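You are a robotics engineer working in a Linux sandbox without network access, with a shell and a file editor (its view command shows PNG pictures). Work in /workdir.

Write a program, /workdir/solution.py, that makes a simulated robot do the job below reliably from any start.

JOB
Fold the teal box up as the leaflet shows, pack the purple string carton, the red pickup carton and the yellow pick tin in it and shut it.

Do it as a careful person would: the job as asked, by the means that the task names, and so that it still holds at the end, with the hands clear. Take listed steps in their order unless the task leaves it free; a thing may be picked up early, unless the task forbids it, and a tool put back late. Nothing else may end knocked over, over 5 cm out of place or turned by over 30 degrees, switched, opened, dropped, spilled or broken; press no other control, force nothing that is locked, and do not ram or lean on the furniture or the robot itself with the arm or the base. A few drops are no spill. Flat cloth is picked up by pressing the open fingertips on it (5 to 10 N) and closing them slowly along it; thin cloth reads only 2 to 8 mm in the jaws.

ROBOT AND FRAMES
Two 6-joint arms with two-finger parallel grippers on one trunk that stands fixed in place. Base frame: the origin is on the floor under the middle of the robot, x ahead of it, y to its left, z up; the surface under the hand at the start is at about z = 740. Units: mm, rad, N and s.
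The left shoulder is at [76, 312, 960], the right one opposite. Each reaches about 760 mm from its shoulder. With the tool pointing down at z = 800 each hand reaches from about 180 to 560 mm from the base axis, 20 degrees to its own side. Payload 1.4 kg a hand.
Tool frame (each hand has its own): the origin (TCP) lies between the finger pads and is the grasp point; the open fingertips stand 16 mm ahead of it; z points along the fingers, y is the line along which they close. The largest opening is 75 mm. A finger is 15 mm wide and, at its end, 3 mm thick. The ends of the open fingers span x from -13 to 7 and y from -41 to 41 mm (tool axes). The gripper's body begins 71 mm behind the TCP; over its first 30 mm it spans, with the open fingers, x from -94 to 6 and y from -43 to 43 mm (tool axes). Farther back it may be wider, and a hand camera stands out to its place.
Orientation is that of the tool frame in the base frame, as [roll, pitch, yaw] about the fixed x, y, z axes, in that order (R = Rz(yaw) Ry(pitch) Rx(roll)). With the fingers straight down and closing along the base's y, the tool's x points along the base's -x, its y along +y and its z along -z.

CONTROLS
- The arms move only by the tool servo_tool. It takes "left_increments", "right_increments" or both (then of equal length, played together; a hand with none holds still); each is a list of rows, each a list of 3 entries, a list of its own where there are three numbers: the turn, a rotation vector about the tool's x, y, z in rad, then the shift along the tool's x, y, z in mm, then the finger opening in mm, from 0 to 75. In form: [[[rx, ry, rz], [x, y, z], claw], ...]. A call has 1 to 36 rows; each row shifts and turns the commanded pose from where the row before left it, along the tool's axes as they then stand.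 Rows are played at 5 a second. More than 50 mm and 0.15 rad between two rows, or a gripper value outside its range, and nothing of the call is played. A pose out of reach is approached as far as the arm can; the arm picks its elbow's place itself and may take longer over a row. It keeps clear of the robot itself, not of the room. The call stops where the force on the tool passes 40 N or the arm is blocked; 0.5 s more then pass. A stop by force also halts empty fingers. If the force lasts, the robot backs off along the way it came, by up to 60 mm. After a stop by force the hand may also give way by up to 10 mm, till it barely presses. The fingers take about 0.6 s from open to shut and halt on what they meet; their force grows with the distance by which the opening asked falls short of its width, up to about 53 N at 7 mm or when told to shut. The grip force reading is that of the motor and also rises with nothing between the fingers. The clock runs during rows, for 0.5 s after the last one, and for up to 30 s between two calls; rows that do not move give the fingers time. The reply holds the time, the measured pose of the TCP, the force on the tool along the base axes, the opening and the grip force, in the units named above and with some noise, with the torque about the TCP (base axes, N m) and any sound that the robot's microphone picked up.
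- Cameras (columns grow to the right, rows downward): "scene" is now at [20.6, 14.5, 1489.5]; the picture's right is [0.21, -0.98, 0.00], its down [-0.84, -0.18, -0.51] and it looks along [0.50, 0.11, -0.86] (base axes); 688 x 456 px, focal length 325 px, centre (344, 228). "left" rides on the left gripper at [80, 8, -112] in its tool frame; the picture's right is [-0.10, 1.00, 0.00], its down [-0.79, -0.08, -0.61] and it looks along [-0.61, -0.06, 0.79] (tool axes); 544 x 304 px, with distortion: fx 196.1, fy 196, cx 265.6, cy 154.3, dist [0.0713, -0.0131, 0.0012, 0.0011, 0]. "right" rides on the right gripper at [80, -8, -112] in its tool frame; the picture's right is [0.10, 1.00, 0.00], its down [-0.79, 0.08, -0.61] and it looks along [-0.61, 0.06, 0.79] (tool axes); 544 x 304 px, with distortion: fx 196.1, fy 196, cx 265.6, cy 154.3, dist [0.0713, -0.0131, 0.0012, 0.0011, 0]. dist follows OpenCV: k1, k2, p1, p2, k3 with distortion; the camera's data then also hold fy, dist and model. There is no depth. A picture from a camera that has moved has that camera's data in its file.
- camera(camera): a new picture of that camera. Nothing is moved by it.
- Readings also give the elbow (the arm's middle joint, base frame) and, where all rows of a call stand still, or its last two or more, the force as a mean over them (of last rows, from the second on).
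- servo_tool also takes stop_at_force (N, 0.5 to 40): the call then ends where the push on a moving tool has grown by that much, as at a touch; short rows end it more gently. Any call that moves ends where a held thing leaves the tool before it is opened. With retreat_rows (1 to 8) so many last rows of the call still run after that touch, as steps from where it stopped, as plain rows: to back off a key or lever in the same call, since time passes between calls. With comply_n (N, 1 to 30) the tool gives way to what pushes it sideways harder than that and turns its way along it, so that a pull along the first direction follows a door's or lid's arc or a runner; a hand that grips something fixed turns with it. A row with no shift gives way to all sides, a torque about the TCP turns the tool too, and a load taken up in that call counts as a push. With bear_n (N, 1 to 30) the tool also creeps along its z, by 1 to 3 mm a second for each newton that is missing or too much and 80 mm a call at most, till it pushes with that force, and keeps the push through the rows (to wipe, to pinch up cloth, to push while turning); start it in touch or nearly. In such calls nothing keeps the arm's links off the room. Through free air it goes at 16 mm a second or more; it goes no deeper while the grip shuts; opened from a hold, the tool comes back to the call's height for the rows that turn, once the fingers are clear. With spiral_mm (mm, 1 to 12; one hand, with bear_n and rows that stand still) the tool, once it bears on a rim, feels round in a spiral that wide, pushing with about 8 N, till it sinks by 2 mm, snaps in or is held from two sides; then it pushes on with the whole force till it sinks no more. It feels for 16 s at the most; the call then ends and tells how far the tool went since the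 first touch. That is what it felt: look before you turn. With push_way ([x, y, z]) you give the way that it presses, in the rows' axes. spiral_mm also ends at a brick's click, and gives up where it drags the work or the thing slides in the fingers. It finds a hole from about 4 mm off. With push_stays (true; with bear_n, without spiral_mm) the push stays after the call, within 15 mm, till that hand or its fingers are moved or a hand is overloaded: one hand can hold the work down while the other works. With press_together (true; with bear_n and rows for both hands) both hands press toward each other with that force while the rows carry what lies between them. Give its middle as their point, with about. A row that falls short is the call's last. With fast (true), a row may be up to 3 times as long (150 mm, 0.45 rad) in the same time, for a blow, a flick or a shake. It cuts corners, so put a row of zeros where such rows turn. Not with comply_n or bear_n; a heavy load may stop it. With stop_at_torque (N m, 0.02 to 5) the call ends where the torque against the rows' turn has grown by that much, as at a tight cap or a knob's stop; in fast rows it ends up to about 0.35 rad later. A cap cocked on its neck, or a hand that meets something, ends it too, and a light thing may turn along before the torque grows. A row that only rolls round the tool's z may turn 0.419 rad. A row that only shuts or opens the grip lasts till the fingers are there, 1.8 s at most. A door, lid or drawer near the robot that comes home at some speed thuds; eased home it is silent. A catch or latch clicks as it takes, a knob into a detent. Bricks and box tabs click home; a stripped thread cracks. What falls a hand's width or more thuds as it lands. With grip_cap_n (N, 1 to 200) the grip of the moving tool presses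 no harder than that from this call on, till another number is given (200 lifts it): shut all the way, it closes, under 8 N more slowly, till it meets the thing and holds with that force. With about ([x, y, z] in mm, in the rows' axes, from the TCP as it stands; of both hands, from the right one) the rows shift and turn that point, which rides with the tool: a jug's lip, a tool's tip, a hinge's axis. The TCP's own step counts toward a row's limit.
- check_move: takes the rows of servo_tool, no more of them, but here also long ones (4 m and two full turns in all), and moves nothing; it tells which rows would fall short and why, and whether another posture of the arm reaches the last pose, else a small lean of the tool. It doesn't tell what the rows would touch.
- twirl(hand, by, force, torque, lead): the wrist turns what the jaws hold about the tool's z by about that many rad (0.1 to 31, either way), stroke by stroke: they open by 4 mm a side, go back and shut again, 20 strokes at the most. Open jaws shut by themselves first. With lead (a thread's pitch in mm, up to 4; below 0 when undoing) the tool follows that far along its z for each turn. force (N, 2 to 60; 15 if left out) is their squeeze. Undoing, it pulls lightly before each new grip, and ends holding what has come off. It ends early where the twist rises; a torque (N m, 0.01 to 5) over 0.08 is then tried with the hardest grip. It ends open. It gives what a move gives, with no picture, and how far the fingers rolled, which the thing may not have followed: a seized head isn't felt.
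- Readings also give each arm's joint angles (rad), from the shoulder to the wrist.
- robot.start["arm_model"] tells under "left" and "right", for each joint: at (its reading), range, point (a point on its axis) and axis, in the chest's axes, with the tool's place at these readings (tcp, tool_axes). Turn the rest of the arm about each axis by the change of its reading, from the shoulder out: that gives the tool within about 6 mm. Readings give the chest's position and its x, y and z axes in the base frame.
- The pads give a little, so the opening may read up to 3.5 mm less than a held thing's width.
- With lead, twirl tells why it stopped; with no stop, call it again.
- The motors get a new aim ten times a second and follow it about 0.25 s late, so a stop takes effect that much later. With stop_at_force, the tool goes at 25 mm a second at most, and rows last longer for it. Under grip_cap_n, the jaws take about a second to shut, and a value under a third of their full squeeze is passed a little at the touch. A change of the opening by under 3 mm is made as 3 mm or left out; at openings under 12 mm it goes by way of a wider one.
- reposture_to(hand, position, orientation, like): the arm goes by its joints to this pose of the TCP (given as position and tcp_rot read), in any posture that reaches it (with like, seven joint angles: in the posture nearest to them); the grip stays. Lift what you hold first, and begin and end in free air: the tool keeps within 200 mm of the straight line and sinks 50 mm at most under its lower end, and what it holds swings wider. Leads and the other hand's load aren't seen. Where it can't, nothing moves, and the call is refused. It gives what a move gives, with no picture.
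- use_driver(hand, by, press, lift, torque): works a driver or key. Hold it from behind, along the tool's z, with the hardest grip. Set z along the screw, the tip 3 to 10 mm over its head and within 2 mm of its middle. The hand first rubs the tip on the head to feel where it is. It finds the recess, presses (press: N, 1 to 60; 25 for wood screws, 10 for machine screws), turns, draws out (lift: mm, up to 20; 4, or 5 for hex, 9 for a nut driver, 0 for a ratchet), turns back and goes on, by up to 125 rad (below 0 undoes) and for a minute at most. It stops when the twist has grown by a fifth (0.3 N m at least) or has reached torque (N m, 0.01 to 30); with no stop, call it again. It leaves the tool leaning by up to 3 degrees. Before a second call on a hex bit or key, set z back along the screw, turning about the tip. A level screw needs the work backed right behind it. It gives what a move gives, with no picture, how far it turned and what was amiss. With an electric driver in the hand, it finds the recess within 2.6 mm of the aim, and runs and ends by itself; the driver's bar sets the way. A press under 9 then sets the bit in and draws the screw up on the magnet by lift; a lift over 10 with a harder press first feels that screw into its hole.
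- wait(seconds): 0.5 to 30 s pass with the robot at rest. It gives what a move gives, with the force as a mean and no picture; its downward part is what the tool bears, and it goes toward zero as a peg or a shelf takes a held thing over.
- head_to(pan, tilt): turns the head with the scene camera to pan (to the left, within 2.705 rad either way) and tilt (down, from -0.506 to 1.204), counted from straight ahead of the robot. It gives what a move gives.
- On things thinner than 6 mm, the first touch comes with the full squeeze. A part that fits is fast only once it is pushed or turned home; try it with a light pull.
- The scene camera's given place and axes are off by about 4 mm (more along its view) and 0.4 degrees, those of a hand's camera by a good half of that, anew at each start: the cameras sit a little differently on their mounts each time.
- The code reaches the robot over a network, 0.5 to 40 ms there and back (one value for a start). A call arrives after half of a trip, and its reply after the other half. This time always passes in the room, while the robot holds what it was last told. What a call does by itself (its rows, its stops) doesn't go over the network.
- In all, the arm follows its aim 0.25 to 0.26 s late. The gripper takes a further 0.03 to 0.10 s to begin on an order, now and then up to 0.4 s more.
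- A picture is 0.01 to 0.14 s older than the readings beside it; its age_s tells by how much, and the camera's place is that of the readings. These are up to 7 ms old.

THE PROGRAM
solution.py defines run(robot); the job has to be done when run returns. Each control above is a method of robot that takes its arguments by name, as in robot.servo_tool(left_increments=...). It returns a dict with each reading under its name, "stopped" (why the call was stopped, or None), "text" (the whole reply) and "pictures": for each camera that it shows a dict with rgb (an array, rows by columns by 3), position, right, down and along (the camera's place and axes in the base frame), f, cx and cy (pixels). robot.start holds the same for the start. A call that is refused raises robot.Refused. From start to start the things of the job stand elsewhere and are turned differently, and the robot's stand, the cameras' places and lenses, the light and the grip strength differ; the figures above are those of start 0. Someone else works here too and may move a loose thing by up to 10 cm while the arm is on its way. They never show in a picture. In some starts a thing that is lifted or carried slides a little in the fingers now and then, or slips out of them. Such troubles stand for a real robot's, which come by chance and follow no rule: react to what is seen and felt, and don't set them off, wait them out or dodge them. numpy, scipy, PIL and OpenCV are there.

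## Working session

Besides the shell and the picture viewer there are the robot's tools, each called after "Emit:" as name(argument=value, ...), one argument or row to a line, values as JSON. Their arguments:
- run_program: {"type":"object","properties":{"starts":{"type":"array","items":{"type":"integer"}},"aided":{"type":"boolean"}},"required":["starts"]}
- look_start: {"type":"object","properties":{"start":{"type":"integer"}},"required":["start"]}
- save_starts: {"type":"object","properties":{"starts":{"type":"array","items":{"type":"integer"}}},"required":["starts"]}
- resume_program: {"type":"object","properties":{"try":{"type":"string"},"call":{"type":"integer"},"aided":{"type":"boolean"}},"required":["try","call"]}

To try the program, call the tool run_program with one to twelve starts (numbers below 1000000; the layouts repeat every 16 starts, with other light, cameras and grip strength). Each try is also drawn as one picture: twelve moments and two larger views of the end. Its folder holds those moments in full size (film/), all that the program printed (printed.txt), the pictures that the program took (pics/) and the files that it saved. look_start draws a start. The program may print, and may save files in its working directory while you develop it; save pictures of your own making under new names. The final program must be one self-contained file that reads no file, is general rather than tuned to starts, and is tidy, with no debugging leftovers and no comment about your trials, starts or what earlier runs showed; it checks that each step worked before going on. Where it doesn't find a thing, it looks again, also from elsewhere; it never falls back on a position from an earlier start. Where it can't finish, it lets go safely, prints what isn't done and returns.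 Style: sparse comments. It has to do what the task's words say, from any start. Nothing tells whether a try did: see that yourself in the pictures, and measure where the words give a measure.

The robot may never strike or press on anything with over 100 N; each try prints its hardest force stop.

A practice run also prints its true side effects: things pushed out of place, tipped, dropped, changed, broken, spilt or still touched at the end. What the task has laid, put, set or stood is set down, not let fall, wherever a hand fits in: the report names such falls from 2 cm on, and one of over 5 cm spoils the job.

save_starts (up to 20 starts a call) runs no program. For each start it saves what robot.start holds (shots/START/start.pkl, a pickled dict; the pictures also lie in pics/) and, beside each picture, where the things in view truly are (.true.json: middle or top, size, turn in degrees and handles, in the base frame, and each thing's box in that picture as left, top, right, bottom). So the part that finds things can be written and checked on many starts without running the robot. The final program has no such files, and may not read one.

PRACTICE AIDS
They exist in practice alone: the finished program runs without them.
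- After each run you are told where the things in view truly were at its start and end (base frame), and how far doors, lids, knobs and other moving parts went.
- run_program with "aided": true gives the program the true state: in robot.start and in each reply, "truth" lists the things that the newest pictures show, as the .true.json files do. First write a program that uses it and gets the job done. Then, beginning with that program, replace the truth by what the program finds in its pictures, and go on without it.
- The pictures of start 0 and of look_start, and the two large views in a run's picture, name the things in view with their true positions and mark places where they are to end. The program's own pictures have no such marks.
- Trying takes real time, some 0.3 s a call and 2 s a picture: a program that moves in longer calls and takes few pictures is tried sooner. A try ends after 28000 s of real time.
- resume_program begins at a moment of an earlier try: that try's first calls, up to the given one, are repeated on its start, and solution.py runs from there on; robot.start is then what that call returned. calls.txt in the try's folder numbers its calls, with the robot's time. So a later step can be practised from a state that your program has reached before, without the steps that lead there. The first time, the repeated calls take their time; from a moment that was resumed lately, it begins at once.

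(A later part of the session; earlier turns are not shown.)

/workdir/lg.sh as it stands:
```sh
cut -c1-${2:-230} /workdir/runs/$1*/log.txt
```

```bash
cd /workdir; for r in 040 042 045 057 058; do echo "## $r"; sh lg.sh $r 170; done
```

```text
## 040
   [0 scene ] fw=1.9 iw=33.7 lbe=-0.9? lfe=-1.3 ls=73.9 rfe=-1.1 rs=71.1 wt=9.8 box [414.0, -140.0, 742.0] -179.0 tilt 0
   [1 scene ] fw=1.9 iw=33.8 lbe=-0.9? lfe=-1.3 ls=73.9 rfe=-1.1 rs=71.1 wt=9.7 box [387.0, -165.0, 742.0] -179.0 tilt 0
13
180 right tip [ 94.7 -23.    8.6] err [ 4.8 -2.6  5.5] rot [ 0.3 -0.6 -1.6] F [ 1.9 -0.   4. ] w 2.2  
   [2 right top] fw=1.9 iw=33.9 lbe=-26.7 lfe=-26.8 llw=1.4 ls=146.4 rfe=-1.1 rs=71.0 wt=10.0 box [389.0, -166.0, 743.0] -180.0 tilt 1
   [3 right released 0] fw=2.0 iw=33.9 lbe=-9.6 lfe=-9.6 llw=1.4 ls=80.0 rfe=-1.1 rs=71.0 wt=10.1 box [386.0, -165.0, 742.0] -180.0 tilt 0
13
189 right tip [ 92.9 -18.3   7.5] err [3.2 1.7 4.5] rot [ 0.7 -0.4 -0.3] F [0.3 0.4 5.9] w 2.5  
   [4 right top] fw=1.9 iw=33.9 lbe=-21.0 lfe=-20.9 llw=1.4 ls=146.7 rfe=-1.1 rs=71.0 wt=10.5 box [388.0, -164.0, 742.0] -179.0 tilt 0
   [5 right released 10] fw=2.0 iw=34.0 lbe=-14.1 lfe=-13.9 llw=1.3 ls=88.4 rfe=-1.1 rs=70.9 wt=10.2 box [386.0, -164.0, 742.0] -180.0 tilt 0
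13
209 right tip [ 93.  -18.9   7.9] err [3.3 1.  4.9] rot [ 0.6 -0.4 -0.2] F [0.8 0.2 4.8] w 2.5  
   [6 right top] fw=1.9 iw=34.0 lbe=-23.0 lfe=-22.9 llw=1.3 ls=147.1 rfe=-1.0 rs=70.9 wt=10.2 box [389.0, -165.0, 742.0] -179.0 tilt 0
   [7 right released 30] fw=1.9 iw=34.1 lbe=-15.1 lfe=-14.7 llw=1.3 ls=88.7 rfe=-1.0 rs=70.9 wt=10.1 box [387.0, -165.0, 742.0] -179.0 tilt 0
   [8 scene ] fw=1.9 iw=34.1 lbe=-15.1 lfe=-14.7 llw=1.3 ls=88.7 rfe=-1.0 rs=70.9 wt=10.1 box [387.0, -165.0, 742.0] -179.0 tilt 0
   [9 scene ] fw=1.9 iw=33.9 lbe=-15.1 lfe=-14.7 llw=1.3 ls=88.7 rfe=-1.0 rs=70.9 wt=9.8 box [363.0, -164.0, 742.0] 180.0 tilt 0
13
255 right tip [-82.9 -21.   12.1] err [ 7.1 -0.7  9.5] rot [ 1.1 -2.7  2.1] F [-3.5 -0.8  7.5] w 2.5  
   [10 right top] fw=2.5 iw=33.9 lbe=-15.1? lfe=-6.9 llw=1.3? ls=59.1 rbe=-11.7 rfe=-12.4 rs=143.2 wt=9.6 box [370.0, -164.0, 743.0] -178.0 tilt 1
   [11 right released 30] fw=4.5 iw=32.1 lbe=-15.1? lfe=-11.1 llw=1.3? ls=71.4 rbe=-12.3 rfe=-12.3 rs=86.9 wt=8.9 box [364.0, -166.0, 742.0] -180.0 tilt 0
13
295 right tip [-85.3 -20.8  10.9] err [ 4.5 -0.7  8.3] rot [ 0.7 -1.8  1.2] F [-3.8 -0.5  5.6] w 2.2  ['the right forearm leant on something, up to 5 N']
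   [12 right top] fw=3.9 iw=33.0 lbe=-15.1? lfe=-5.3 llw=1.3? ls=52.1 rbe=-20.4 rfe=-20.3 rs=145.6 wt=8.9 box [367.0, -165.0, 742.0] -179.0 tilt 0
   [13 right released 30] fw=4.6 iw=32.1 lbe=-15.1? lfe=-10.3 llw=1.3? ls=70.3 rbe=-13.4 rfe=-13.2 rs=88.0 wt=8.8 box [364.0, -166.0, 741.0] -180.0 tilt 0
   [14 scene ] fw=4.5 iw=32.1 lbe=-15.1? lfe=-10.3 llw=1.3? ls=70.3 rbe=-13.4 rfe=-13.2 rs=88.0 wt=8.8 box [364.0, -166.0, 741.0] -180.0 tilt 0
## 042
   [0 scene ] fw=4.5 iw=32.1 lbe=-15.1? lfe=-10.3 llw=1.3? ls=70.3 rbe=-13.4 rfe=-13.2 rs=88.0 wt=8.8 box [364.0, -166.0, 741.0] -180.0 tilt 0
   [1 scene ] fw=4.7 iw=32.5 lbe=-15.1? lfe=-10.3 llw=1.3? ls=71.5 rbe=-13.4 rfe=-13.1 rs=88.0 wt=8.6 box [406.0, -213.0, 741.0] 179.0 tilt 0
345 right tip [ 93.6 -20.7   7.3] err [ 4.1 -0.6  4.7] rot [ 0.7 -0.1 -0.8] F [ 1.1 -0.1  6. ] w 2.8  
   [2 right top] fw=4.3 iw=32.7 lbe=-22.7 lfe=-22.7 llw=1.2 ls=147.5 rbe=-13.3 rfe=-13.1 rs=87.9 wt=8.7 box [409.0, -214.0, 742.0] 179.0 tilt 0
   [3 right released] fw=4.6 iw=32.4 lbe=-17.0 lfe=-16.8 llw=1.1 ls=89.2 rbe=-13.3 rfe=-13.1 rs=87.9 wt=8.7 box [407.0, -213.0, 741.0] 179.0 tilt 0
   [4 scene ] fw=4.6 iw=32.4 lbe=-17.0 lfe=-16.8 llw=1.1 ls=89.2 rbe=-13.3 rfe=-13.1 rs=87.9 wt=8.7 box [407.0, -213.0, 741.0] 179.0 tilt 0
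   [5 scene ] iw=35.1 lbe=-17.0 lfe=-16.8 llw=1.1 ls=89.1 rbe=-13.3 rfe=-13.1 rs=87.9 wt=9.2 box [395.0, -228.0, 742.0] -180.0 tilt 0
near front ear 0.3732011204477135 True
367 right tip [-109.9  126.7   34.2] err [ 1.8 -0.7 -2.5] rot [ 0.1 -0.1 -0.1] F [-0.2  0.4  0.1] w 1.9  
375 right tip [-82.5  54.6  35.9] err [ 0.8  1.3 -2.2] rot [-0.3 -0.3  0.5] F [ 1.1  2.  -2.4] w 1.9  
   [6 right over] bw=-0.8 iw=34.8 lbe=-17.0 lfe=-16.7 llw=1.1? ls=89.1 rbe=-13.3 rfe=149.4 rs=86.7 wt=9.3 box [395.0, -229.0, 742.0] -180.0 tilt 0
   [7 right left] iw=34.6 lbe=-17.0 lfe=-16.7 llw=1.1? ls=89.1 rbe=-13.3 rfe=83.0 rs=86.9 wt=9.3 box [395.0, -229.0, 741.0] -180.0 tilt 0
   [8 scene ] iw=34.6 lbe=-17.0 lfe=-16.7 llw=1.1? ls=89.1 rbe=-13.3 rfe=83.0 rs=86.9 wt=9.3 box [395.0, -229.0, 741.0] -180.0 tilt 0
far front ear -0.055115945937803 False
UNFINISHED no way
## 045
   [0 scene ] iw=34.6 lbe=-17.0 lfe=-16.7 llw=1.1? ls=89.1 rbe=-13.3 rfe=83.0 rs=86.9 wt=9.3 box [395.0, -229.0, 741.0] -180.0 tilt 0
   check: ['right hand would fall short: row 3, 4, 5, 6, 7, 8, 9, 10, 11, 12, 13 (row 3: the arm would meet the other arm; short by 19.0 mm and 0.0 rad; another posture o
far front ear 0 40 1 0.24 False
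far front ear 0 40 -1 -1.06 False
far front ear 0 34 1 0.26 True
far front ear 0 34 -1 -1.06 False
far front ear 10 40 1 -0.1 False
far front ear 10 40 -1 -1.06 False
far front ear 10 34 1 -0.19 False
far front ear 10 34 -1 -1.06 False
far front ear 20 40 1 -0.33 False
far front ear 20 40 -1 -1.07 False
far front ear 20 34 1 -0.38 False
far front ear 20 34 -1 -1.07 False
   check: ['right hand would fall short: row 2, 3, 4, 5, 6 (row 2: the arm would meet the other arm; short by 28.0 mm and 0.157 rad; another posture of the arm reaches th
far front ear -10 40 1 0.14 False
far front ear -10 40 -1 -1.05 False
   check: ['right hand would fall short: row 2, 3, 4, 5, 6 (row 2: the arm would meet the other arm; short by 24.0 mm and 0.14 rad; another posture of the arm reaches the
far front ear -10 34 1 0.17 False
far front ear -10 34 -1 -1.05 False
383 right tip [ 97.8 117.4  40. ] err [ 1.6 -4.1  2.4] rot [-0.2  0.1 -0.3] F [2.8 0.2 1.5] w 1.9  
391 right tip [87.8 66.5 41.3] err [1.2 7.8 3.1] rot [ 1.1 -1.2 -6.2] F [-1.1  2.1  0.2] w 2.5  
   [1 right over] iw=34.1 lbe=-17.0 lfe=138.9 llw=1.1? ls=87.9 rbe=-13.3 rfe=83.0 rs=86.9 wt=9.3 box [398.0, -233.0, 743.0] -178.0 tilt 1
   [2 right left] fw=1.0 iw=33.8 lbe=-17.0 lfe=77.2 llw=1.1? ls=87.5 rbe=-13.3 rfe=82.9 rs=86.9 wt=9.2 box [397.0, -232.0, 742.0] -179.0 tilt 0
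   [3 scene ] fw=1.0 iw=33.8 lbe=-17.0 lfe=77.2 llw=1.1? ls=87.5 rbe=-13.3 rfe=82.9 rs=86.9 wt=9.2 box [397.0, -232.0, 742.0] -179.0 tilt 0
far back ear 0 40 1 0.3 True
far back ear 0 40 -1 -1.08 False
far back ear 0 34 1 0.3 True
far back ear 0 34 -1 -1.08 False
far back ear 10 40 1 0.09 True
far back ear 10 40 -1 -1.08 False
far back ear 10 34 1 0.05 True
far back ear 10 34 -1 -1.08 False
far back ear 20 40 1 -0.33 False
far back ear 20 40 -1 -1.08 False
far back ear 20 34 1 -0.33 False
far back ear 20 34 -1 -1.08 False
far back ear -10 40 1 0.3 True
far back ear -10 40 -1 -1.08 False
far back ear -10 34 1 0.3 True
far back ear -10 34 -1 -1.08 False
399 right tip [  93.9 -124.3   35.2] err [-1.2  3.  -2.4] rot [ 0.3  0.2 -0.1] F [ 3.2  0.4 -0.5] w 2.2  
407 right tip [ 80.7 -56.5  37.1] err [-2.7 -2.8 -1.1] rot [-0.4  0.3  3.2] F [-0.1 -2.2 -0.5] w 2.2  
   [4 right over] bw=-0.7 fw=1.2 iw=33.8 lbe=145.1 lfe=77.1 llw=1.1 ls=86.6 rbe=-13.3? rfe=82.9 rs=86.9 wt=9.1 box [394.0, -232.0, 742.0] -180.0 tilt 0
   [5 right left] fw=1.0 iw=33.6 lbe=80.8 lfe=77.1 llw=1.1 ls=86.6 rbe=-13.2 rfe=82.9 rs=86.9? wt=9.0 box [393.0, -232.0, 742.0] -180.0 tilt 0
   [6 scene ] fw=1.0 iw=33.6 lbe=80.8 lfe=77.1 llw=1.1 ls=86.6 rbe=-13.2 rfe=82.9 rs=86.9? wt=9.0 box [393.0, -232.0, 742.0] -180.0 tilt 0
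near back ear 0 40 1 0.42 True
near back ear 0 40 -1 -1.05 False
near back ear 0 34 1 0.42 True
near back ear 0 34 -1 -1.05 False
near back ear 10 40 1 0.33 True
near back ear 10 40 -1 -1.05 False
near back ear 10 34 1 0.28 True
near back ear 10 34 -1 -1.05 False
near back ear 20 40 1 0.13 True
near back ear 20 40 -1 -1.04 False
near back ear 20 34 1 0.07 True
near back ear 20 34 -1 -1.04 False
near back ear -10 40 1 0.42 True
near back ear -10 40 -1 -1.06 False
near back ear -10 34 1 0.42 True
near back ear -10 34 -1 -1.06 False
415 right tip [ -95.5 -125.8   38.1] err [-0.4  1.5  0.5] rot [-0.1 -0.1 -0.2] F [-2.6  0.1  1.5] w 1.9  
423 right tip [-83.2 -52.9  37.9] err [ 0.3  0.8 -0.3] rot [-0.1  0.1 -1. ] F [1.4 1.  1.2] w 1.9  
   [7 right over] fw=1.0 iw=33.5 lbe=80.7 lfe=77.0 llw=1.1? ls=86.6 rbe=149.1 rfe=82.9 rs=87.3 wt=8.9 box [391.0, -233.0, 741.0] 180.0 tilt 0
   [8 right left] fw=1.0 iw=33.6 lbe=80.7 lfe=77.0 llw=1.1? ls=86.6? rbe=82.9 rfe=82.9 rs=87.1 wt=8.9 box [391.0, -233.0, 741.0] 180.0 tilt 0
   [9 scene ] fw=0.9 iw=33.6 lbe=80.7 lfe=77.0 llw=1.1? ls=86.6 rbe=82.9 rfe=82.9 rs=87.1 wt=8.9 box [391.0, -233.0, 741.0] 180.0 tilt 0
## 057
   [0 scene ] fw=0.9 iw=33.6 lbe=80.7 lfe=77.0 llw=1.1? ls=86.6 rbe=82.9 rfe=82.9 rs=87.1 wt=8.9 box [391.0, -233.0, 741.0] 180.0 tilt 0
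432 right tip [ 23.3 -39.9   3.4] err [ 3.4  0.2 25.4] rot [-0.1 -0.3 -0.2] F [-3.2 -1.1 13.7] w 0.0 
     fingers [ -1.9 142.5   3.5] [ -1.9 145.    3.3] el 86.3 2.5
   [1 left bent] lbe=80.7 lfe=77.0 llw=1.1? ls=86.6 rbe=82.9 rfe=82.8 rs=87.1 wt=87.2 box [391.0, -233.0, 741.0] 180.0 tilt 0
     fingers [ -1.4 116.7  53. ] [ -1.4 118.9  52.9] el 87.1 2.2
   [2 left lifted] fw=57.6 lbe=80.7 lfe=82.5 llw=1.1? ls=81.7 rbe=82.9 rfe=85.0 rs=85.7 wt=29.3 box [391.0, -232.0, 742.0] -180.0 tilt 0
     fingers [ 1.3 95.3 73.5] [  0.8 136.6  10.9] el 33.4 75.0
   [3 left under] fw=25.6 iw=6.4 lbe=80.7 lfe=77.1 llw=1.1? ls=81.7 rbe=82.9 rfe=83.0 rs=85.7 wt=49.8 box [390.0, -232.0, 741.0] -180.0 tilt 0
451 right tip [ 23.4 -40.    3.2] err [19.2 -2.2 26.8] rot [ 0.7 -3.6 -1.4] F [-0.5 -3.4 14.2] w 0.0 
453 left tip [ 1.3 87.6 74. ] err [  4.6  14.9 -27. ] rot [4.1 2.1 2.2] F [-0.9  3.6 -3.8] w 75.0 
     fingers [  0.3  68.3 105.6] [  0.4 108.9  42.5] el 32.8 75.0
   [4 left fw65 [69.1 44.4]] fw=64.9 iw=6.5 lbe=80.7 lfe=83.5 llw=1.1? ls=79.8 rbe=82.9 rfe=85.6 rs=84.5 wt=49.7 box [390.0, -232.0, 741.0] -180.0 tilt 0
454 left tip [-0.7 68.  80.6] err [  8.2  16.2 -20.4] rot [3.9 1.4 2.7] F [-3.   6.9  0.1] w 75.0 
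     fingers [ -2.1  48.6 112. ] [-1.3 89.4 49.1] el 32.9 75.0
   [5 left fw88 [94.7 47.5]] fw=90.8 iw=6.5 lbe=80.7 lfe=97.7 llw=1.1? ls=80.3 rbe=82.9 rfe=95.5 rs=84.4 wt=47.6 box [390.0, -232.0, 741.0] -180.0 tilt 0
455 left tip [-0.6 67.1 80.9] err [ 10.6  19.9 -22.6] rot [4.4 1.8 3.1] F [-2.2  8.8  1.1] w 75.0 
     fingers [ -1.9  47.7 112.3] [-1.3 88.5 49.4] el 32.9 75.0
   [6 left fw90 [95.7 47.9]] fw=91.4 iw=6.5 lbe=80.7 lfe=98.7 llw=1.1? ls=80.4 rbe=82.9 rfe=103.5 rs=84.2 wt=47.6 box [390.0, -232.0, 741.0] -180.0 tilt 0
plan 55 el 35.1 w 44.2 0.82
457 left tip [-2.3 73.2 67.3] err [  7.9  18.  -19. ] rot [4.1 2.6 2.7] F [ 1.2  5.6 -0.2] w 45.0 
     fingers [-3.1 61.2 85.7] [-3.4 87.2 48.9] el 35.3 45.0
   [7 left a55] fw=91.4 iw=6.5 lbe=80.7 lfe=98.7 llw=1.1? ls=80.4 rbe=82.8 rfe=103.3 rs=84.2 wt=47.6 box [389.0, -234.0, 741.0] -179.0 tilt 0
plan 75 el 53.4 w 42.7 0.69
458 left tip [-1.5 72.  59.5] err [10.7 16.1  2.7] rot [2.1 1.  2. ] F [-1.2  8.3  4.8] w 41.9 
     fingers [-4.6 54.3 72.2] [-5.  87.6 46.8] el 52.8 41.9
   [8 left a75] fw=91.6 iw=19.5 lbe=80.7 lfe=98.8 llw=1.1? ls=80.6 rbe=82.8 rfe=106.4 rs=84.1 wt=46.4 box [389.0, -234.0, 741.0] -179.0 tilt 0
plan 95 el 60.5 w 41.6 0.61
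460 left tip [-2.1 71.7 54. ] err [15.2  5.7 29.6] rot [-1.3 -0.2  0.9] F [-0.8  8.4  8.1] w 41.9 
     fingers [-5.3 52.6 64.6] [-5.4 88.7 43.3] el 59.5 41.9
   [9 left a95] fw=91.5 iw=30.0 lbe=80.7 lfe=98.8 llw=1.1? ls=81.6 rbe=82.8 rfe=104.1 rs=84.1 wt=49.0 box [389.0, -234.0, 741.0] -179.0 tilt 0
plan 115 el 65.8 w 37.6 0.55
461 left tip [-2.2 72.5 50.4] err [18.1 -1.6 45.8] rot [-3.5 -1.   0.6] F [-1.7  9.3 12.1] w 38.1 
     fingers [-5.5 54.4 58.7] [-5.4 88.6 42.1] el 64.2 38.1
   [10 left a115] fw=91.3 iw=36.9 lbe=80.7 lfe=98.8 llw=1.1? ls=82.6 rbe=82.8 rfe=102.0 rs=84.1 wt=52.0 box [389.0, -234.0, 741.0] -179.0 tilt 0
plan 130 el 70.7 w 32.6 0.47
462 left tip [-2.4 73.6 48.3] err [17.6 -4.2 49.7] rot [-3.6 -1.3  0.8] F [-1.3  9.7 13.3] w 34.7 
     fingers [-5.7 56.4 54.5] [-5.7 88.8 42.1] el 69.0 34.7
   [11 left a130] fw=91.1 iw=49.9 lbe=80.7 lfe=97.7 llw=1.1? ls=83.3 rbe=82.8 rfe=99.3 rs=84.1 wt=49.2 box [389.0, -234.0, 741.0] -179.0 tilt 0
plan 145 el 76.2 w 26.5 0.38
465 left tip [-2.9 76.6 29.2] err [16.3 -6.2 35.6] rot [-2.8 -2.5  0.8] F [-1.4  8.3  9.6] w 25.7 ['stopped in row 3 (left hand): the held thing left the tool; the comman
     fingers [-6.3 63.1 32.4] [-6.2 88.  25.9] el 75.3 25.7
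   [12 left a145] fw=90.5 iw=55.6 lbe=80.6 lfe=91.4 llw=1.1? ls=89.5 rbe=82.8 rfe=91.9 rs=89.5 wt=91.6 box [389.0, -236.0, 741.0] -179.0 tilt 0
plan 160 el 80.2 w 19.7 0.31
467 left tip [-2.3 81.4 24.5] err [14.5 -6.5 30.5] rot [-3.1 -1.7  0.6] F [ 6.1 -5.1  9.5] w 18.3 ['stopped in row 3 (left hand): the held thing left the tool; the comman
     fingers [-5.8 69.4 26.3] [-5.7 87.3 22.7] el 78.7 18.3
   [13 left a160] fw=88.9 iw=68.2 lbe=80.6 lfe=89.6 llw=1.1? ls=90.0 rbe=82.8 rfe=89.6 rs=90.1 wt=93.2 box [390.0, -236.0, 741.0] -179.0 tilt 0
plan 170 el 83.5 w 14.9 0.25
468 left tip [-3.4 82.3 25.4] err [11.5 -8.9 29.8] rot [-3.5 -1.9  0.6] F [2.5 0.7 6.7] w 18.3 
     fingers [-5.8 70.1 26.8] [-5.8 88.2 24.1] el 81.6 18.3
   [14 left a170] fw=88.9 iw=68.7 lbe=80.6 lfe=89.6 llw=1.1? ls=90.0 rbe=82.8 rfe=89.6 rs=90.0 wt=92.8 box [390.0, -236.0, 741.0] -179.0 tilt 0
470 left tip [-3.4 82.3 25.1] err [11.5 -8.9 28.5] rot [-3.4 -1.8  0.7] F [-1.9  6.5  7.4] w 17.7 
     fingers [-5.8 70.5 26.4] [-5.9 88.  23.9] el 81.8 17.7
   [15 left shut] fw=88.9 iw=70.0 lbe=80.6 lfe=89.6 llw=1.1? ls=90.0 rbe=82.8 rfe=89.6 rs=90.0 wt=91.9 box [390.0, -236.0, 741.0] -179.0 tilt 0
471 left tip [-3.4 82.7 26. ] err [11.4 -8.7 15.4] rot [-3.4 -1.8  0.7] F [-5.4 11.6  2.1] w 18.0 
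     fingers [-5.9 70.7 27.2] [-5.9 88.5 24.7] el 81.8 18.0
   [16 left loose] fw=88.9 iw=71.0 lbe=80.6 lfe=89.6 llw=1.1? ls=90.0 rbe=82.8 rfe=89.6 rs=90.0 wt=91.2 box [390.0, -236.0, 741.0] -179.0 tilt 0
472 left tip [-3.3 82.8 26.1] err [11.5 -8.6 14.5] rot [-3.3 -1.8  0.7] F [-4.6 12.   1.5] w 17.4 
     fingers [-5.8 71.2 27.3] [-5.8 88.4 24.8] el 81.9 17.4
   [17 left shut] fw=88.8 iw=72.5 lbe=80.6 lfe=89.5 llw=1.1? ls=90.0 rbe=82.8 rfe=89.5 rs=90.0 wt=90.2 box [390.0, -236.0, 741.0] -179.0 tilt 0
474 left tip [-5.4 83.3 31.4] err [ 9.3 -8.6  5.8] rot [-2.5 -2.   0.7] F [-0.5  4.7  0. ] w 18.3 
     fingers [-7.8 71.1 32.6] [-7.8 89.3 30.3] el 82.8 18.3
   [18 left loose] fw=88.8 iw=70.5 lbe=80.6 lfe=89.5 llw=1.1? ls=89.9 rbe=82.8 rfe=89.5 rs=90.0 wt=90.2 box [389.0, -236.0, 741.0] -179.0 tilt 0
## 058
   [0 scene ] fw=88.8 iw=70.5 lbe=80.6 lfe=89.5 llw=1.0 ls=89.9 rbe=82.8 rfe=89.5 rs=90.0 wt=90.2 box [389.0, -236.0, 741.0] -179.0 tilt 0
475 left tip [-5.5 81.3 20.9] err [ 10.  -11.8  27. ] rot [-3.2 -2.2  0.2] F [-0.1  2.1  5.4] w 21.7 
     fingers [-5.5 70.4 21.6] [-5.5 92.1 20.2] el 86.2 21.7
   [1 left z22] fw=88.9 iw=65.0 lbe=80.6 lfe=89.5 llw=1.0 ls=89.9 rbe=82.8 rfe=89.5 rs=89.9 wt=95.4 box [389.0, -236.0, 741.0] -179.0 tilt 0
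476 left tip [-6.6 79.4 10.3] err [ 10.8 -14.5  29.1] rot [-3.7 -2.8  0.4] F [-2.7  5.3  5.5] w 25.4 
     fingers [-6.6 66.8 11.1] [-6.6 92.1  9.5] el 86.4 25.4
   [2 left z14] fw=88.9 iw=65.2 lbe=80.6 lfe=89.5 llw=1.0 ls=89.9 rbe=82.8 rfe=89.5 rs=89.9 wt=95.2 box [389.0, -236.0, 741.0] -179.0 tilt 0
478 left tip [-7.3 79.8  4.1] err [ 10.5 -12.6  29.7] rot [-3.2 -2.4  0.7] F [-1.5  3.3  7.8] w 30.1 
     fingers [-7.2 64.8  5. ] [-7.4 94.9  3.3] el 87.0 30.1
   [3 left z7] fw=88.9 iw=64.7 lbe=80.6 lfe=89.5 llw=1.0 ls=89.9 rbe=82.7 rfe=89.5 rs=89.9 wt=95.2 box [389.0, -236.0, 741.0] -179.0 tilt 0
479 left tip [-4.3 76.5  7.6] err [ 0.8  0.9 -0.4] rot [-0.   0.1  0.2] F [ 7.6 -9.7 -0.7] w 30.7 
     fingers [-4.2 61.2  8.7] [-4.4 91.8  6.6] el 86.1 30.7
   [4 left relaxed] fw=88.7 iw=63.2 lbe=80.6 lfe=89.5 llw=1.0 ls=89.9 rbe=82.7 rfe=89.5 rs=89.8 wt=92.5 box [389.0, -236.0, 741.0] -179.0 tilt 0
481 left tip [-4.6 81.6  6.9] err [ 0.3  1.9 -2. ] rot [ 0.7 -0.3  0.3] F [ 2.1 -3.2  1.2] w 20.1 
     fingers [-4.6 71.6  7.5] [-4.7 91.7  6.3] el 86.8 20.1
   [5 left shut22] fw=88.8 iw=85.9 lbe=80.6 lfe=89.5 llw=1.0 ls=89.8 rbe=82.7 rfe=89.5 rs=89.8 wt=81.1 box [389.0, -236.0, 741.0] -179.0 tilt 0
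483 left tip [-4.4 85.4  7. ] err [ 0.4  1.7 -1.5] rot [ 0.6 -0.5 -0. ] F [ 2.1 -4.1 -1.2] w 15.2 ['stopped in row 3 (left hand): the held thing left the tool; the comman
     fingers [-4.5 77.8  7.5] [-4.4 93.   6.6] el 86.6 15.2
   [6 left shut14] fw=89.6 iw=106.3 lbe=80.6 lfe=89.6 llw=1.0 ls=89.8 rbe=82.7 rfe=89.6 rs=89.8 wt=69.8 box [389.0, -236.0, 741.0] -179.0 tilt 0
485 left tip [-5.1 90.4  7.4] err [-0.1  4.2 -1.1] rot [ 1.2 -0.4 -0.4] F [ 3.5 -7.   0.3] w 9.0 
     fingers [-5.1 85.9  7.6] [-5.  94.9  7.2] el 87.0 9.0
   [7 left shut0] fw=89.8 iw=107.3 lbe=80.5 lfe=89.6 llw=1.0 ls=88.7 rbe=82.7 rfe=89.6 rs=88.7 wt=73.0 box [389.0, -233.0, 741.0] -178.0 tilt 0
486 left tip [-6.1 99.6  7.9] err [ -8.1  23.2 -18.7] rot [ 7.6  0.3 -0.3] F [  4.3 -11.3   0.2] w 10.8 
     fingers [-7.8 97.1  8.7] [ -7.7 107.8   7.1] el 81.2 10.8
   [8 left roll] bw=-2.4 fw=89.7 iw=107.3 lbe=80.5 lfe=89.6 llw=1.0 ls=88.6 l=-1.1 rbe=82.7 rfe=89.6 rs=88.7 wt=71.6 box [384.0, -220.0, 746.0] -178.0 tilt 3
488 left tip [-4.6 88.   7. ] err [-5.2 17.2 -2.2] rot [ 3.8  0.7 -0.3] F [-3.9  6.8  1.1] w 8.4 
     fingers [-10.8  99.8   7. ] [-10.8 108.2   6.9] el 89.6 8.4
   [9 left back] fw=90.0 iw=105.4 lbe=80.5 lfe=89.6 llw=1.0 ls=88.6 rbe=82.7 rfe=89.6 rs=88.7 wt=74.9 box [384.0, -219.0, 741.0] -179.0 tilt 0
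489 left tip [-3.9 82.9  8.7] err [-3.2 16.7 -1.6] rot [3.4 0.7 0.1] F [-2.3  5.5  2.5] w 16.7 
     fingers [-8.6 91.6  8.8] [ -8.6 108.3   8.7] el 89.4 16.7
   [10 left loose] fw=89.7 iw=102.9 lbe=80.5 lfe=89.6 llw=1.0 ls=88.6 rbe=82.7 rfe=89.6 rs=88.7 wt=76.1 box [384.0, -219.0, 741.0] -179.0 tilt 0
```

```bash
cd /workdir; for r in 061 064 065 066 068 069; do echo "## $r"; sh lg.sh $r 170 | grep -v "^   route" | sed -e 's/rot \[[^]]*\]//' -e 's/err \[[^]]*\]//' ; done | cut -c1-150; sed -n '/^RESUME/,$p' runs/065_start1/solution.py
```

```text
## 061
   [0 scene ] fw=89.6 iw=102.7 lbe=80.5 lfe=89.6 llw=1.0? ls=88.6 rbe=82.7 rfe=89.6 rs=88.7 wt=76.3 box [384.0, -219.0, 741.0] -179.0 tilt 0
494 left tip [-45.6  87.5  68.2]   F [ 2.2 -4.3  0.4] w 0.0 
495 left tip [-45.1  86.7  61.6]   F [ 5.3 -9.7  3.9] w 0.0 
497 left tip [-47.2  86.5  58.5]   F [-0.  -0.9 11.6] w 0.0 ['heard: click, click']
   [1 left press10] fw=89.6 iw=98.7 lbe=80.5 lfe=89.6 llw=1.0? ls=88.7 rbe=82.7 rfe=89.6 rs=88.7 wt=80.5 box [384.0, -219.0, 741.0] -179.0 tilt 0
499 left tip [-48.6  86.5  56.5]   F [-0.1 -0.6 17.4] w 0.0 
   [2 left press18] fw=89.7 iw=95.4 lbe=80.5 lfe=89.7 llw=1.0? ls=88.9 rbe=82.7 rfe=89.7 rs=88.9 wt=83.8 box [384.0, -219.0, 741.0] -179.0 tilt 0
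501 left tip [-43.9  84.3  73.9]   F [-1.8  3.3  0.2] w 0.0 
   [3 left off] fw=89.5 iw=95.2 lbe=80.5 lfe=89.6 llw=1.0? ls=88.9 rbe=82.7 rfe=89.6 rs=88.9 wt=84.0 box [384.0, -219.0, 741.0] -179.0 tilt 0
502 left tip [11.4 84.5 74.2]   F [-4.1  4.7 -0.4] w 0.0 
503 left tip [11.2 83.8 61. ]   F [ 1.3 -3.1  2.2] w 0.0 
505 left tip [ 8.8 83.5 56.4]   F [ 1.  -2.2 11.7] w 0.0 
   [4 left press10] fw=89.5 iw=95.0 lbe=80.5 lfe=89.6 llw=1.0? ls=88.9 rbe=82.7 rfe=89.6? rs=88.9 wt=84.2 box [384.0, -219.0, 741.0] -179.0 tilt 0
507 left tip [ 8.  83.5 54.2]   F [ 0.8 -0.5 17.7] w 0.0 
   [5 left press18] fw=89.6 iw=93.1 lbe=80.5 lfe=89.6 llw=1.0? ls=89.0 rbe=82.7 rfe=89.6? rs=89.0 wt=86.1 box [384.0, -219.0, 741.0] -179.0 tilt 0
509 left tip [ 8.2 87.9 66. ]   F [ 1.9 -3.8 -0.5] w 0.0 
   [6 left off] fw=89.5 iw=93.0 lbe=80.5 lfe=89.6 llw=1.0? ls=89.0 rbe=82.7 rfe=89.6? rs=89.0 wt=86.3 box [383.0, -215.0, 741.0] -179.0 tilt 0
   [7 scene ] fw=89.5 iw=93.0 lbe=80.5 lfe=89.6 llw=1.0? ls=89.0 rbe=82.7 rfe=89.6? rs=89.0 wt=86.3 box [383.0, -215.0, 741.0] -179.0 tilt 0
512 left tip [-23.8  86.8  21.3]   F [-2.9  4.3  0.3] w 8.7 
   [8 left ] fw=89.6 iw=94.0 lbe=80.4 lfe=89.6 llw=1.0? ls=89.0 rbe=82.6 rfe=89.6 rs=89.0 wt=86.5 box [383.0, -216.0, 742.0] -178.0 tilt 0
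515 left tip [ 24.3 130.8  20.1]   F [ 1.4 -2.4  1.5] w 8.7 
   [9 scene tilted] fw=89.5 iw=94.0 lbe=80.4? lfe=89.6 llw=1.0? ls=89.0 l=-1.1 rbe=82.6 rfe=89.6 rs=89.0 wt=86.5 box [416.0, -176.0, 773.0] 175.0 tilt
!! unreachable right [ 276.1 -547.6  922.3] -0.03129609280096046 [-1.2  0.7  1.3  1.6  0.8 -0.7]
UNFINISHED 
## 064
   [0 scene ] fw=89.6? iw=93.1? lbe=80.5 lfe=89.6? llw=1.0 ls=89.0 rbe=82.7 rfe=89.6? rs=89.0 wt=86.3 box [383.0, -215.0, 741.0] -179.0 tilt 0
522 right tip [11.5 88.8 19.4]   F [-0.  -0.1  1.8] w 8.7 
528 right tip [ 46.5 -38.2 183.6]   F [ 2.2 -0.3  5.7] w 8.7 
534 right tip [ 94.9 135.3  20.5]   F [-2.4 -1.6  1.5] w 8.7 
   [1 scene pitched] bw=28.8 fw=89.6? iw=93.1? lbe=80.5? lfe=89.6? llw=1.0 ls=89.0? rbe=83.2 rfe=89.6? rs=89.0? wt=86.3? box [442.0, -163.0, 741.0] 16
551 left tip [-23.4  87.4  20.9]   F [-2.3  1.7  0.6] w 8.7 
556 right tip [ -66.6 -280.2   64. ]   F [ 0.7 -2.1 -1. ] w 0.0 ["right hand out of reach, approached as far as the arm can: row 15 (row 15: t
UNFINISHED 
## 065
   [0 scene ] bw=28.6 fw=89.6 iw=96.2 lbe=83.1 lfe=89.6? llw=1.0? ls=89.0 rbe=83.2 rfe=89.6? rs=89.0 wt=84.3 box [442.0, -163.0, 742.0] 165.0 tilt 0
556 right tip [  53.8 -247.7   54.6]   F [  0.9 -12.7   3.2] w 0.0 
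   [1 scene under] bw=27.8 fw=90.5 iw=94.4 lbe=83.1? lfe=89.6? llw=1.0 ls=89.0 l=-2.3 lf=-4.8 rbe=83.0 rfe=89.6? rs=89.0 wt=86.1 box [468.0, -129.0, 7
559 right tip [  11.5 -138.   110.3]   F [ 0.9 -1.6 -1.2] w 0.0 
   [2 right up] bw=82.2 fw=90.0 iw=96.1 lbe=89.0 lfe=89.6? llw=1.0 ls=89.0? l=5.4 rbe=89.0 rfe=89.6? rs=89.0 wt=84.4 box [448.0, -158.0, 743.0] 166.0 
563 right tip [ 33.  -31.1 159.4]   F [-1.1 -4.3  0.3] w 0.0 
   [3 right over] bw=90.5 fw=90.4 iw=95.9 lbe=90.0 lfe=89.6? llw=1.0 ls=89.0 l=29.7 lf=-2.6 rbe=89.0? rfe=89.6? rs=89.0 wt=84.6 box [451.0, -157.0, 74
574 right tip [ -26.3 -280.9  132.7]   F [-0.5  2.6  0.3] w 0.0 
   [4 scene rest] bw=40.2 fw=89.6 iw=96.4 lbe=90.0? lfe=89.6? llw=1.0 ls=89.0 l=12.5 lf=-1.2 rbe=85.2 rfe=89.6? rs=89.0 wt=84.2 box [451.0, -157.0, 74
579 left tip [13.7 96.4 20.2]   F [-6.   1.8  2.7] w 8.7 
   [5 scene turned] bw=39.6 fw=89.6 iw=96.4 lbe=85.2 lfe=89.6? llw=1.0? ls=89.0 l=12.3 lf=-1.2? rbe=85.2 rfe=89.6? rs=89.0 wt=84.1 box [426.0, -137.0,
   [6 left ] bw=39.6 fw=89.6 iw=96.4 lbe=85.2 lfe=89.6? llw=1.0? ls=89.0 l=12.3 lf=-1.2? rbe=85.2 rfe=89.6 rs=89.0 wt=84.1 box [426.0, -137.0, 742.0] 
   [7 scene ] bw=39.6 fw=89.6 iw=96.4 lbe=85.2 lfe=89.6? llw=1.0? ls=89.0 l=12.3 lf=-1.2? rbe=85.2 rfe=89.6 rs=89.0 wt=84.1 box [426.0, -137.0, 742.0]
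far wing (np.float64(0.48284750806365206), 8, 10)
582 right tip [ 130.3 -213.   143. ]   F [ 0.4 -0.6  1.9] w 60.5 
   [8 right at] bw=39.6? fw=89.6 iw=96.4 lbe=85.2 lfe=89.6 llw=0.9 ls=89.0 l=12.3 lf=-1.2 rbe=85.2 rfe=89.6 rs=89.0 wt=84.1 box [427.0, -137.0, 742.0]
583 right tip [ 127.9 -212.7  142.5]   F [0.7 0.3 0.7] w 1.9 
(array([ 128. , -278.4,    4. ]), np.float64(-0.34333289130633826))
590 right tip [  66.4 -183.5  164.1]   F [2.7 0.9 2.3] w 2.2 
   [9 right top] bw=43.7 fw=89.6 iw=96.4 lbe=85.7 lfe=89.6? llw=153.5 ls=89.0 l=17.2 lf=-19.9 rbe=85.7 rfe=89.6 rs=89.0 wt=84.1 box [426.0, -136.0, 74
   [10 scene top] bw=43.7 fw=89.6 iw=96.4 lbe=85.7 lfe=89.6? llw=153.5 ls=89.0 l=17.2 lf=-19.9 rbe=85.7 rfe=89.6 rs=89.0 wt=84.1 box [426.0, -136.0, 7
602 right tip [  96.9 -213.8  197.4]   F [-0.8 -0.1 -1. ] w 40.0 
   [11 right rest] bw=40.1 fw=89.6 iw=96.4 lbe=85.7? lfe=89.6 llw=91.3 ls=89.0 l=11.8 lf=-8.6 rbe=85.2 rfe=89.6 rs=89.0 wt=84.1 box [427.0, -136.0, 74
   [12 scene ] bw=40.1 fw=89.6 iw=96.4 lbe=85.7? lfe=89.6 llw=91.3 ls=89.0 l=11.8 lf=-8.6 rbe=85.2 rfe=89.6 rs=89.0 wt=84.1 box [427.0, -136.0, 741.0]
near wing (np.float64(0.01222591349697709), 15, 0)
608 right tip [-141.3 -239.3  177.9]   F [-0.1 -0.7 -0.4] w 60.1 ["right hand out of reach, approached as far as the arm can: row 28 (row 28: 
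UNFINISHED 
## 066
   [0 scene ] bw=39.6 fw=89.6 iw=96.4 lbe=85.2 lfe=89.6? llw=1.0? ls=89.0 l=12.3 lf=-1.2? rbe=85.2 rfe=89.6? rs=89.0 wt=84.1 box [426.0, -137.0, 742.0
far wing [((0.21), 15, 50), ((0.29), 8, 50), ((0.36), 0, 50)]
582 right tip [ 131.8 -213.5  143.3]   F [-0.  -0.9  1.4] w 60.5 
   [1 right at] bw=39.6? fw=89.6 iw=96.4 lbe=85.2 lfe=89.6 llw=0.9 ls=89.0 l=12.3 lf=-1.2 rbe=85.2 rfe=89.6? rs=89.0 wt=84.1 box [427.0, -137.0, 742.0
584 right tip [ 130.2 -213.1  143.7]   F [1.9 0.1 1.1] w 1.9 
(array([ 130.3, -279.5,    4.4]), np.float64(0.5925351312805673))
590 right tip [  66.6 -119.1  174.9]   F [1.3 1.7 5. ] w 2.2 
   [2 right top] bw=41.9 fw=89.6 iw=96.4 lbe=85.5 lfe=89.6? llw=152.2 ls=89.0 l=45.9 lf=-20.6 rbe=85.5 rfe=89.6? rs=89.0 wt=84.1 box [427.0, -136.0, 7
   [3 scene top] bw=41.9 fw=89.6 iw=96.4 lbe=85.5 lfe=89.6? llw=152.2 ls=89.0 l=45.9 lf=-20.6 rbe=85.5 rfe=89.6? rs=89.0 wt=84.1 box [427.0, -136.0, 7
602 right tip [  96.7 -174.6  210.8]   F [-0.   0.3 -2.4] w 40.0 
   [4 right rest] bw=37.0 fw=89.6 iw=96.5 lbe=85.5? lfe=89.6 llw=90.5 ls=89.0 l=21.4 rbe=84.7 rfe=89.6? rs=89.0 wt=84.1 box [426.0, -136.0, 741.0] 125
   [5 scene ] bw=37.0 fw=89.6 iw=96.5 lbe=85.5? lfe=89.6 llw=90.5 ls=89.0 l=21.4 rbe=84.7 rfe=89.6? rs=89.0 wt=84.1 box [426.0, -136.0, 741.0] 125.0 t
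near wing [((0.27), 15, 28), ((0.27), 15, 36), ((0.09), 8, 28), ((0.09), 8, 36), ((-0.18), 0, 28), ((-0.18), 0, 36)]
608 right tip [-127.7 -201.   147.7]   F [ 0.6 -0.8  1.5] w 60.1 
   [6 right at] bw=37.0 fw=89.6 iw=96.5 lbe=85.5? lfe=89.6? llw=90.5? ls=89.0 l=21.4 rbe=84.7 rfe=89.6 rs=89.0 wt=84.1 box [427.0, -136.0, 741.0] 125.
610 right tip [-128.3 -200.8  147.9]   F [-0.3  1.5 -0.3] w 1.9 
(array([-128.3, -277. ,    4.6]), np.float64(-1.1217685447472736))
616 right tip [ -68.2 -161.   166.2]   F [-1.5  1.8  1.9] w 1.9 
   [7 right top] bw=37.0? fw=89.6 iw=96.5 lbe=85.5? lfe=89.6? llw=90.5 ls=89.0 l=32.8 lf=-19.9 rbe=85.0 rfe=89.6 rlw=152.8 rs=89.0 wt=84.0 box [427.0,
   [8 scene top] bw=37.0? fw=89.6 iw=96.5 lbe=85.5? lfe=89.6? llw=90.5 ls=89.0 l=32.8 lf=-19.9 rbe=85.0 rfe=89.6 rlw=152.8 rs=89.0 wt=84.0 box [427.0,
628 right tip [ -99.2 -192.8  204.4]   F [ 1.3  0.2 -0.4] w 40.0 
   [9 right rest] bw=37.3 fw=89.6 iw=96.5 lbe=84.8 lfe=89.6? llw=90.5? ls=89.0 l=21.3 lf=-7.9 rbe=84.8 rfe=89.6? rlw=90.8 rs=89.0 wt=84.0 box [427.0, 
   [10 scene ] bw=37.3 fw=89.6 iw=96.5 lbe=84.8 lfe=89.6? llw=90.5? ls=89.0 l=21.3 lf=-7.9 rbe=84.8 rfe=89.6? rlw=90.8 rs=89.0 wt=84.0 box [427.0, -13
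637 left tip [-77.1  44.2  20.9]   F [1.9 2.1 4.2] w 8.7 
   [11 scene turned] bw=37.3 fw=89.6 iw=96.5 lbe=84.7 lfe=89.6? llw=90.5? ls=89.0 l=21.3 lf=-7.9 rbe=84.7 rfe=89.6? rlw=90.8 rs=89.0 wt=84.0 box [427.
   [12 scene ] bw=37.3 fw=89.6 iw=96.5 lbe=84.7 lfe=89.6? llw=90.5? ls=89.0 l=21.3 lf=-7.9 rbe=84.7 rfe=89.6? rlw=90.8 rs=89.0 wt=84.0 box [427.0, -13
flap [((-0.19), 0, 10, 120, 135), ((-0.19), 0, 10, 120, 150), ((-0.3), 0, 40, 120, 135), ((-0.3), 0, 40, 120, 150), ((0.21), 15, 10, 120, 135), ((0.09
641 right tip [  40.8 -238.   204.7]   F [-1.7  1.2  3.1] w 65.4 
   [13 right at] bw=37.3 fw=89.6 iw=96.5 lbe=84.7? lfe=89.6? llw=90.5 ls=89.0 l=21.3 lf=-7.9 rbe=84.7 rfe=89.6? rlw=90.8 rs=89.0 wt=84.0 box [427.0, -
643 right tip [  40.1 -237.3  203.9]   F [ 1.  -0.7  0.9] w 1.9 
(array([  40.1, -343.4,    5.6]), np.float64(-3.940042269606911))
648 right tip [  42.3 -288.3   77.4]   F [-0.4 -0.1  1.8] w 1.9 
   [14 right top] fw=89.6 iw=96.5 lbe=84.7? lfe=89.6? llw=90.5 ls=89.0 l=19.1 lf=115.5 rbe=82.9 rfe=89.6? rlw=90.8 rs=88.9 wt=84.0 box [427.0, -139.0,
   [15 scene top] fw=89.6 iw=96.5? lbe=80.8 lfe=89.6? llw=90.5 ls=89.0 l=19.1 lf=115.5 rbe=82.9 rfe=89.6? rlw=90.8 rs=88.9 wt=84.0 box [427.0, -139.0,
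658 right tip [  16.  -206.3  218.8]   F [-3.3 -3.6 -3.8] w 50.5 
   [16 right rest] bw=7.1 fw=89.6 iw=96.5? lbe=80.8 lfe=89.6? llw=90.5 ls=88.8 l=19.9 lf=67.2 rbe=82.9 rfe=89.6? rlw=90.8 rs=88.9 wt=84.0 box [427.0, 
   [17 scene ] bw=7.1 fw=89.6 iw=96.5? lbe=80.8 lfe=89.6? llw=90.5 ls=88.8 l=19.9 lf=67.2 rbe=82.9 rfe=89.6? rlw=90.8 rs=88.9 wt=84.0 box [427.0, -139
   [18 scene ] bw=7.1 fw=89.6 iw=96.5? lbe=80.8 lfe=89.6? llw=90.5 ls=88.9 l=19.9 lf=67.2 rbe=82.9 rfe=89.6? rlw=90.8 rs=88.9 wt=84.0 box [427.0, -139
## 068
   [0 scene ] bw=6.9 fw=89.5 iw=95.8 lbe=80.8 lfe=89.6? llw=90.5? ls=88.9 l=19.6 lf=67.2 rbe=82.9 rfe=89.6 rlw=90.8 rs=88.9 wt=83.3 box [406.0, -127.0
726 left tip [-23.3  86.7  33.2]   F [-7.3  3.6  1.2] w 30.4 
728 left tip [-23.5  87.2  32.7]   F [-3.4  1.2  1. ] w 8.7 
730 left tip [-28.8  80.4  32.6]   F [-0.8  1.4  1.6] w 8.7 
   [1 scene ] bw=6.6 fw=89.6 iw=97.4 lbe=80.7 lfe=89.6? llw=90.5? ls=88.9 l=19.5 lf=67.1 rbe=82.8 rfe=89.6 rlw=90.8? rs=88.9 wt=83.1 box [425.0, -131.
733 right tip [ -19.  -273.7   46.2]   F [ 2.1 -3.1 -1.6] w 0.0 
   [2 scene under] bw=6.6 fw=89.6 iw=97.4 lbe=80.7? lfe=89.6? llw=90.4 ls=88.9 l=19.5 lf=67.1 rbe=82.8? rfe=89.6 rlw=90.8 rs=88.9 wt=83.1 box [425.0, 
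736 right tip [-17.9 -50.2 185.1]   F [ 1.1 -1.9  0. ] w 0.0 
   [3 scene up] bw=6.6? fw=89.6 iw=97.4 lbe=80.7? lfe=89.6? llw=90.4 ls=88.8 l=45.1 lf=67.1 rbe=88.1 rfe=89.6 rlw=90.8 rs=88.8 wt=83.1 box [425.0, -13
738 left tip [-24.6  88.2  32.6]   F [-3.5  2.3  0.6] w 29.8 
740 left tip [-25.8 158.   83.2]   F [ 2.7 -3.4  0.3] w 0.0 
   [4 scene free] bw=70.7 fw=89.5 iw=96.7 lbe=80.7? lfe=89.6? llw=90.4 ls=88.8? l=45.1 lf=67.1 rbe=88.1 rfe=89.6 rlw=90.8 rs=88.8 wt=82.4 box [425.0, 
741 right tip [-15.4  13.9 119.6]   F [-3.3 -2.3  3.3] w 0.0 
   [5 scene over] bw=90.3 fw=89.5 iw=96.7 lbe=80.7? lfe=89.6? llw=90.4 ls=88.8 l=59.9 lf=67.0 rbe=89.9 rfe=89.6 rlw=90.8 rs=88.8 wt=82.4 box [425.0, -
   [6 left over] bw=90.3 fw=89.5 iw=96.7 lbe=80.7? lfe=89.6? llw=90.4 ls=88.8 l=59.9 lf=67.0 rbe=89.9? rfe=89.6 rlw=90.8 rs=88.8 wt=82.4 box [425.0, -
744 left tip [ -1.2 107.9 163.5]   F [ 0.1 -0.9  0.3] w 0.0 
   [7 left facing] bw=90.3? fw=89.5 iw=96.7 lbe=80.7? lfe=89.6? llw=90.4 ls=88.8 l=60.0 lf=67.0 rbe=89.9? rfe=89.6? rlw=90.8 rs=88.8 wt=82.4 box [425.
746 left tip [  9.5  82.1 116.7]   F [0.3 0.9 1.9] w 0.0 
   [8 scene touch] bw=90.3? fw=89.5 iw=96.7 lbe=80.7? lfe=89.6? llw=90.4 ls=88.8 l=61.5 lf=76.6 rbe=89.9? rfe=89.6? rlw=90.8 rs=88.8 wt=82.4 box [425.
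749 right tip [ 13.2 -94.   38.9]   F [ 1.5 -1.6  1.3] w 0.0 
   [9 scene stop] bw=90.3? fw=89.5 iw=96.7 lbe=80.7? lfe=89.6? llw=90.4 ls=88.8 l=60.9 lf=77.5 rbe=89.9? rfe=89.6? rlw=90.8 rs=88.8 wt=82.4 box [425.0
   [10 right stop] bw=89.8 fw=89.5 iw=96.7 lbe=80.7? lfe=89.6? llw=90.4? ls=88.8 l=60.9 lf=77.5 rbe=89.9? rfe=89.6? rlw=90.8 rs=88.8 wt=82.4 box [425.
750 left tip [  9.   65.1 109.7]   F [-3.6  4.2  2.3] w 0.0 
750 right tip [ 13.  -92.9  38.3]   F [ 0.5 -2.5 -0.3] w 0.0 
   [11 scene pushed] bw=89.8 fw=89.5 iw=96.7 lbe=80.7? lfe=89.6? llw=90.4? ls=88.8 l=60.5 lf=111.1 rbe=89.9? rfe=89.6? rlw=90.8 rs=88.8 wt=82.4 box [4
   [12 left pushed] bw=89.8 fw=89.5 iw=96.7 lbe=80.7? lfe=89.6? llw=90.4? ls=88.8 l=60.5 lf=111.1 rbe=89.9? rfe=89.6? rlw=90.8 rs=88.8 wt=82.4 box [42
753 left tip [ 8.9 74.3 67.2]   F [0.5 1.2 2. ] w 0.0 
   [13 scene in] bw=89.9 fw=89.5 iw=96.7 lbe=80.7? lfe=89.6? llw=90.4? ls=88.8 l=71.8 lf=109.6 rbe=89.9? rfe=89.6? rlw=90.7 rs=88.8 wt=82.4 box [425.0
   [14 left in] bw=89.9 fw=89.5 iw=96.7 lbe=80.7? lfe=89.6? llw=90.4? ls=88.8 l=71.8 lf=109.6 rbe=89.9? rfe=89.6? rlw=90.7 rs=88.8 wt=82.4 box [425.0,
## 069
   [0 scene ] bw=89.8? fw=89.5 iw=96.7 lbe=80.7? lfe=89.6? llw=90.4? ls=88.8 l=71.8 lf=109.6 rbe=89.9? rfe=89.6? rlw=90.7 rs=88.8 wt=82.4 box [425.0, 
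756 right tip [-16.9  26.9  79.1]   F [-1.  -2.3  3.6] w 0.0 
   [1 scene half] bw=89.8? fw=89.5 iw=96.7 lbe=80.7? lfe=89.6? llw=90.4? ls=88.8 l=83.6 lf=95.3 rbe=89.9? rfe=89.6? rlw=90.6 rs=88.8 wt=82.4 box [425.
757 left tip [ -8.8 111.4  93.4]   F [-2.8 -0.3  0.4] w 0.0 
   [2 scene left off] bw=89.8? fw=89.5 iw=96.7 lbe=80.7? lfe=89.6? llw=90.4? ls=88.8 l=83.7 lf=92.0 rbe=89.9? rfe=89.6? rlw=90.6 rs=88.8 wt=82.4 box [
   [3 left left off] bw=89.8? fw=89.5 iw=96.7 lbe=80.7? lfe=89.6? llw=90.4? ls=88.8? l=83.7 lf=92.0 rbe=89.9? rfe=89.6? rlw=90.6 rs=88.8 wt=82.4 box [
760 right tip [-18.1  29.7  53.1]   F [0.5 0.5 5.2] w 0.0 
   [4 scene shut] bw=87.7 fw=89.5 iw=96.7 lbe=80.7? lfe=89.6? llw=90.4? ls=89.6 l=94.4 lf=85.4 rbe=89.9? rfe=89.6? rlw=90.6 rs=89.6 wt=82.4 box [425.0
767 right tip [-31.9  -0.8 105.2]   F [ 3.   0.4 -0.9] w 0.0 
   [5 scene off] bw=87.7? fw=89.5 iw=96.7 lbe=80.7? lfe=89.6? llw=90.4? ls=89.7 l=94.4 lf=85.4 rbe=89.9? rfe=89.6? rlw=90.6 rs=89.7 wt=82.4 box [425.0
   [6 left off] bw=87.7? fw=89.5 iw=96.7 lbe=80.7? lfe=89.6? llw=90.4? ls=89.7 l=94.4 lf=85.4 rbe=89.9? rfe=89.6? rlw=90.6 rs=89.7 wt=82.4 box [425.0,
   [7 scene later] bw=87.7? fw=89.5 iw=96.7 lbe=80.7? lfe=89.6? llw=90.4? ls=89.7 l=94.4 lf=85.4 rbe=89.9? rfe=89.6? rlw=90.6 rs=89.7 wt=82.4 box [425
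   [8 right later] bw=87.7 fw=89.5 iw=96.7 lbe=80.7? lfe=89.6? llw=90.4? ls=89.7 l=94.4 lf=85.4 rbe=89.5 rfe=89.6? rlw=90.6 rs=89.7 wt=82.4 box [425.0
RESUME = '064_start1'
def main(b, robot):
    setframe(b); L, R = b.L, b.R
    box = now(b); setframe(b)
    s, arc = raise_path(box, 62, 35)
    b.go((L, [wall_grip(box, -25, z=17, up=-6)]), quiet=True)
    b.go((R, route(b, R, s[0], box) + s[1:]), rest=1); b.shot('scene', 'under')
    b.go((R, arc[:5]), rest=1); b.shot('right', 'up'); robot.wait(seconds=2)
    b.go((R, arc[5:]), rest=1); b.shot('right', 'over'); robot.wait(seconds=6)
    p, Q, w = arc[1]
    b.go((R, arc[6:0:-1] + [(p - 110 * Q[:, 2], Q, 0)]), rest=1); b.shot('scene', 'rest')
    b.go((R, route(b, R, RSIDE, true_box(b.truth))), quiet=True)
    path = slide(box, 430, -135, -55); m = path[-1]
    b.go((L, [wall_grip(x, -25, z=17, up=0) for x in path] + [wall_grip(m, -25, z=17, up=-6)]), rest=2); b.shot('scene', 'turned'); setframe(b)
    b.shot('left')
    do_wing(b, robot, 'far wing')
    do_wing(b, robot, 'near wing')
```

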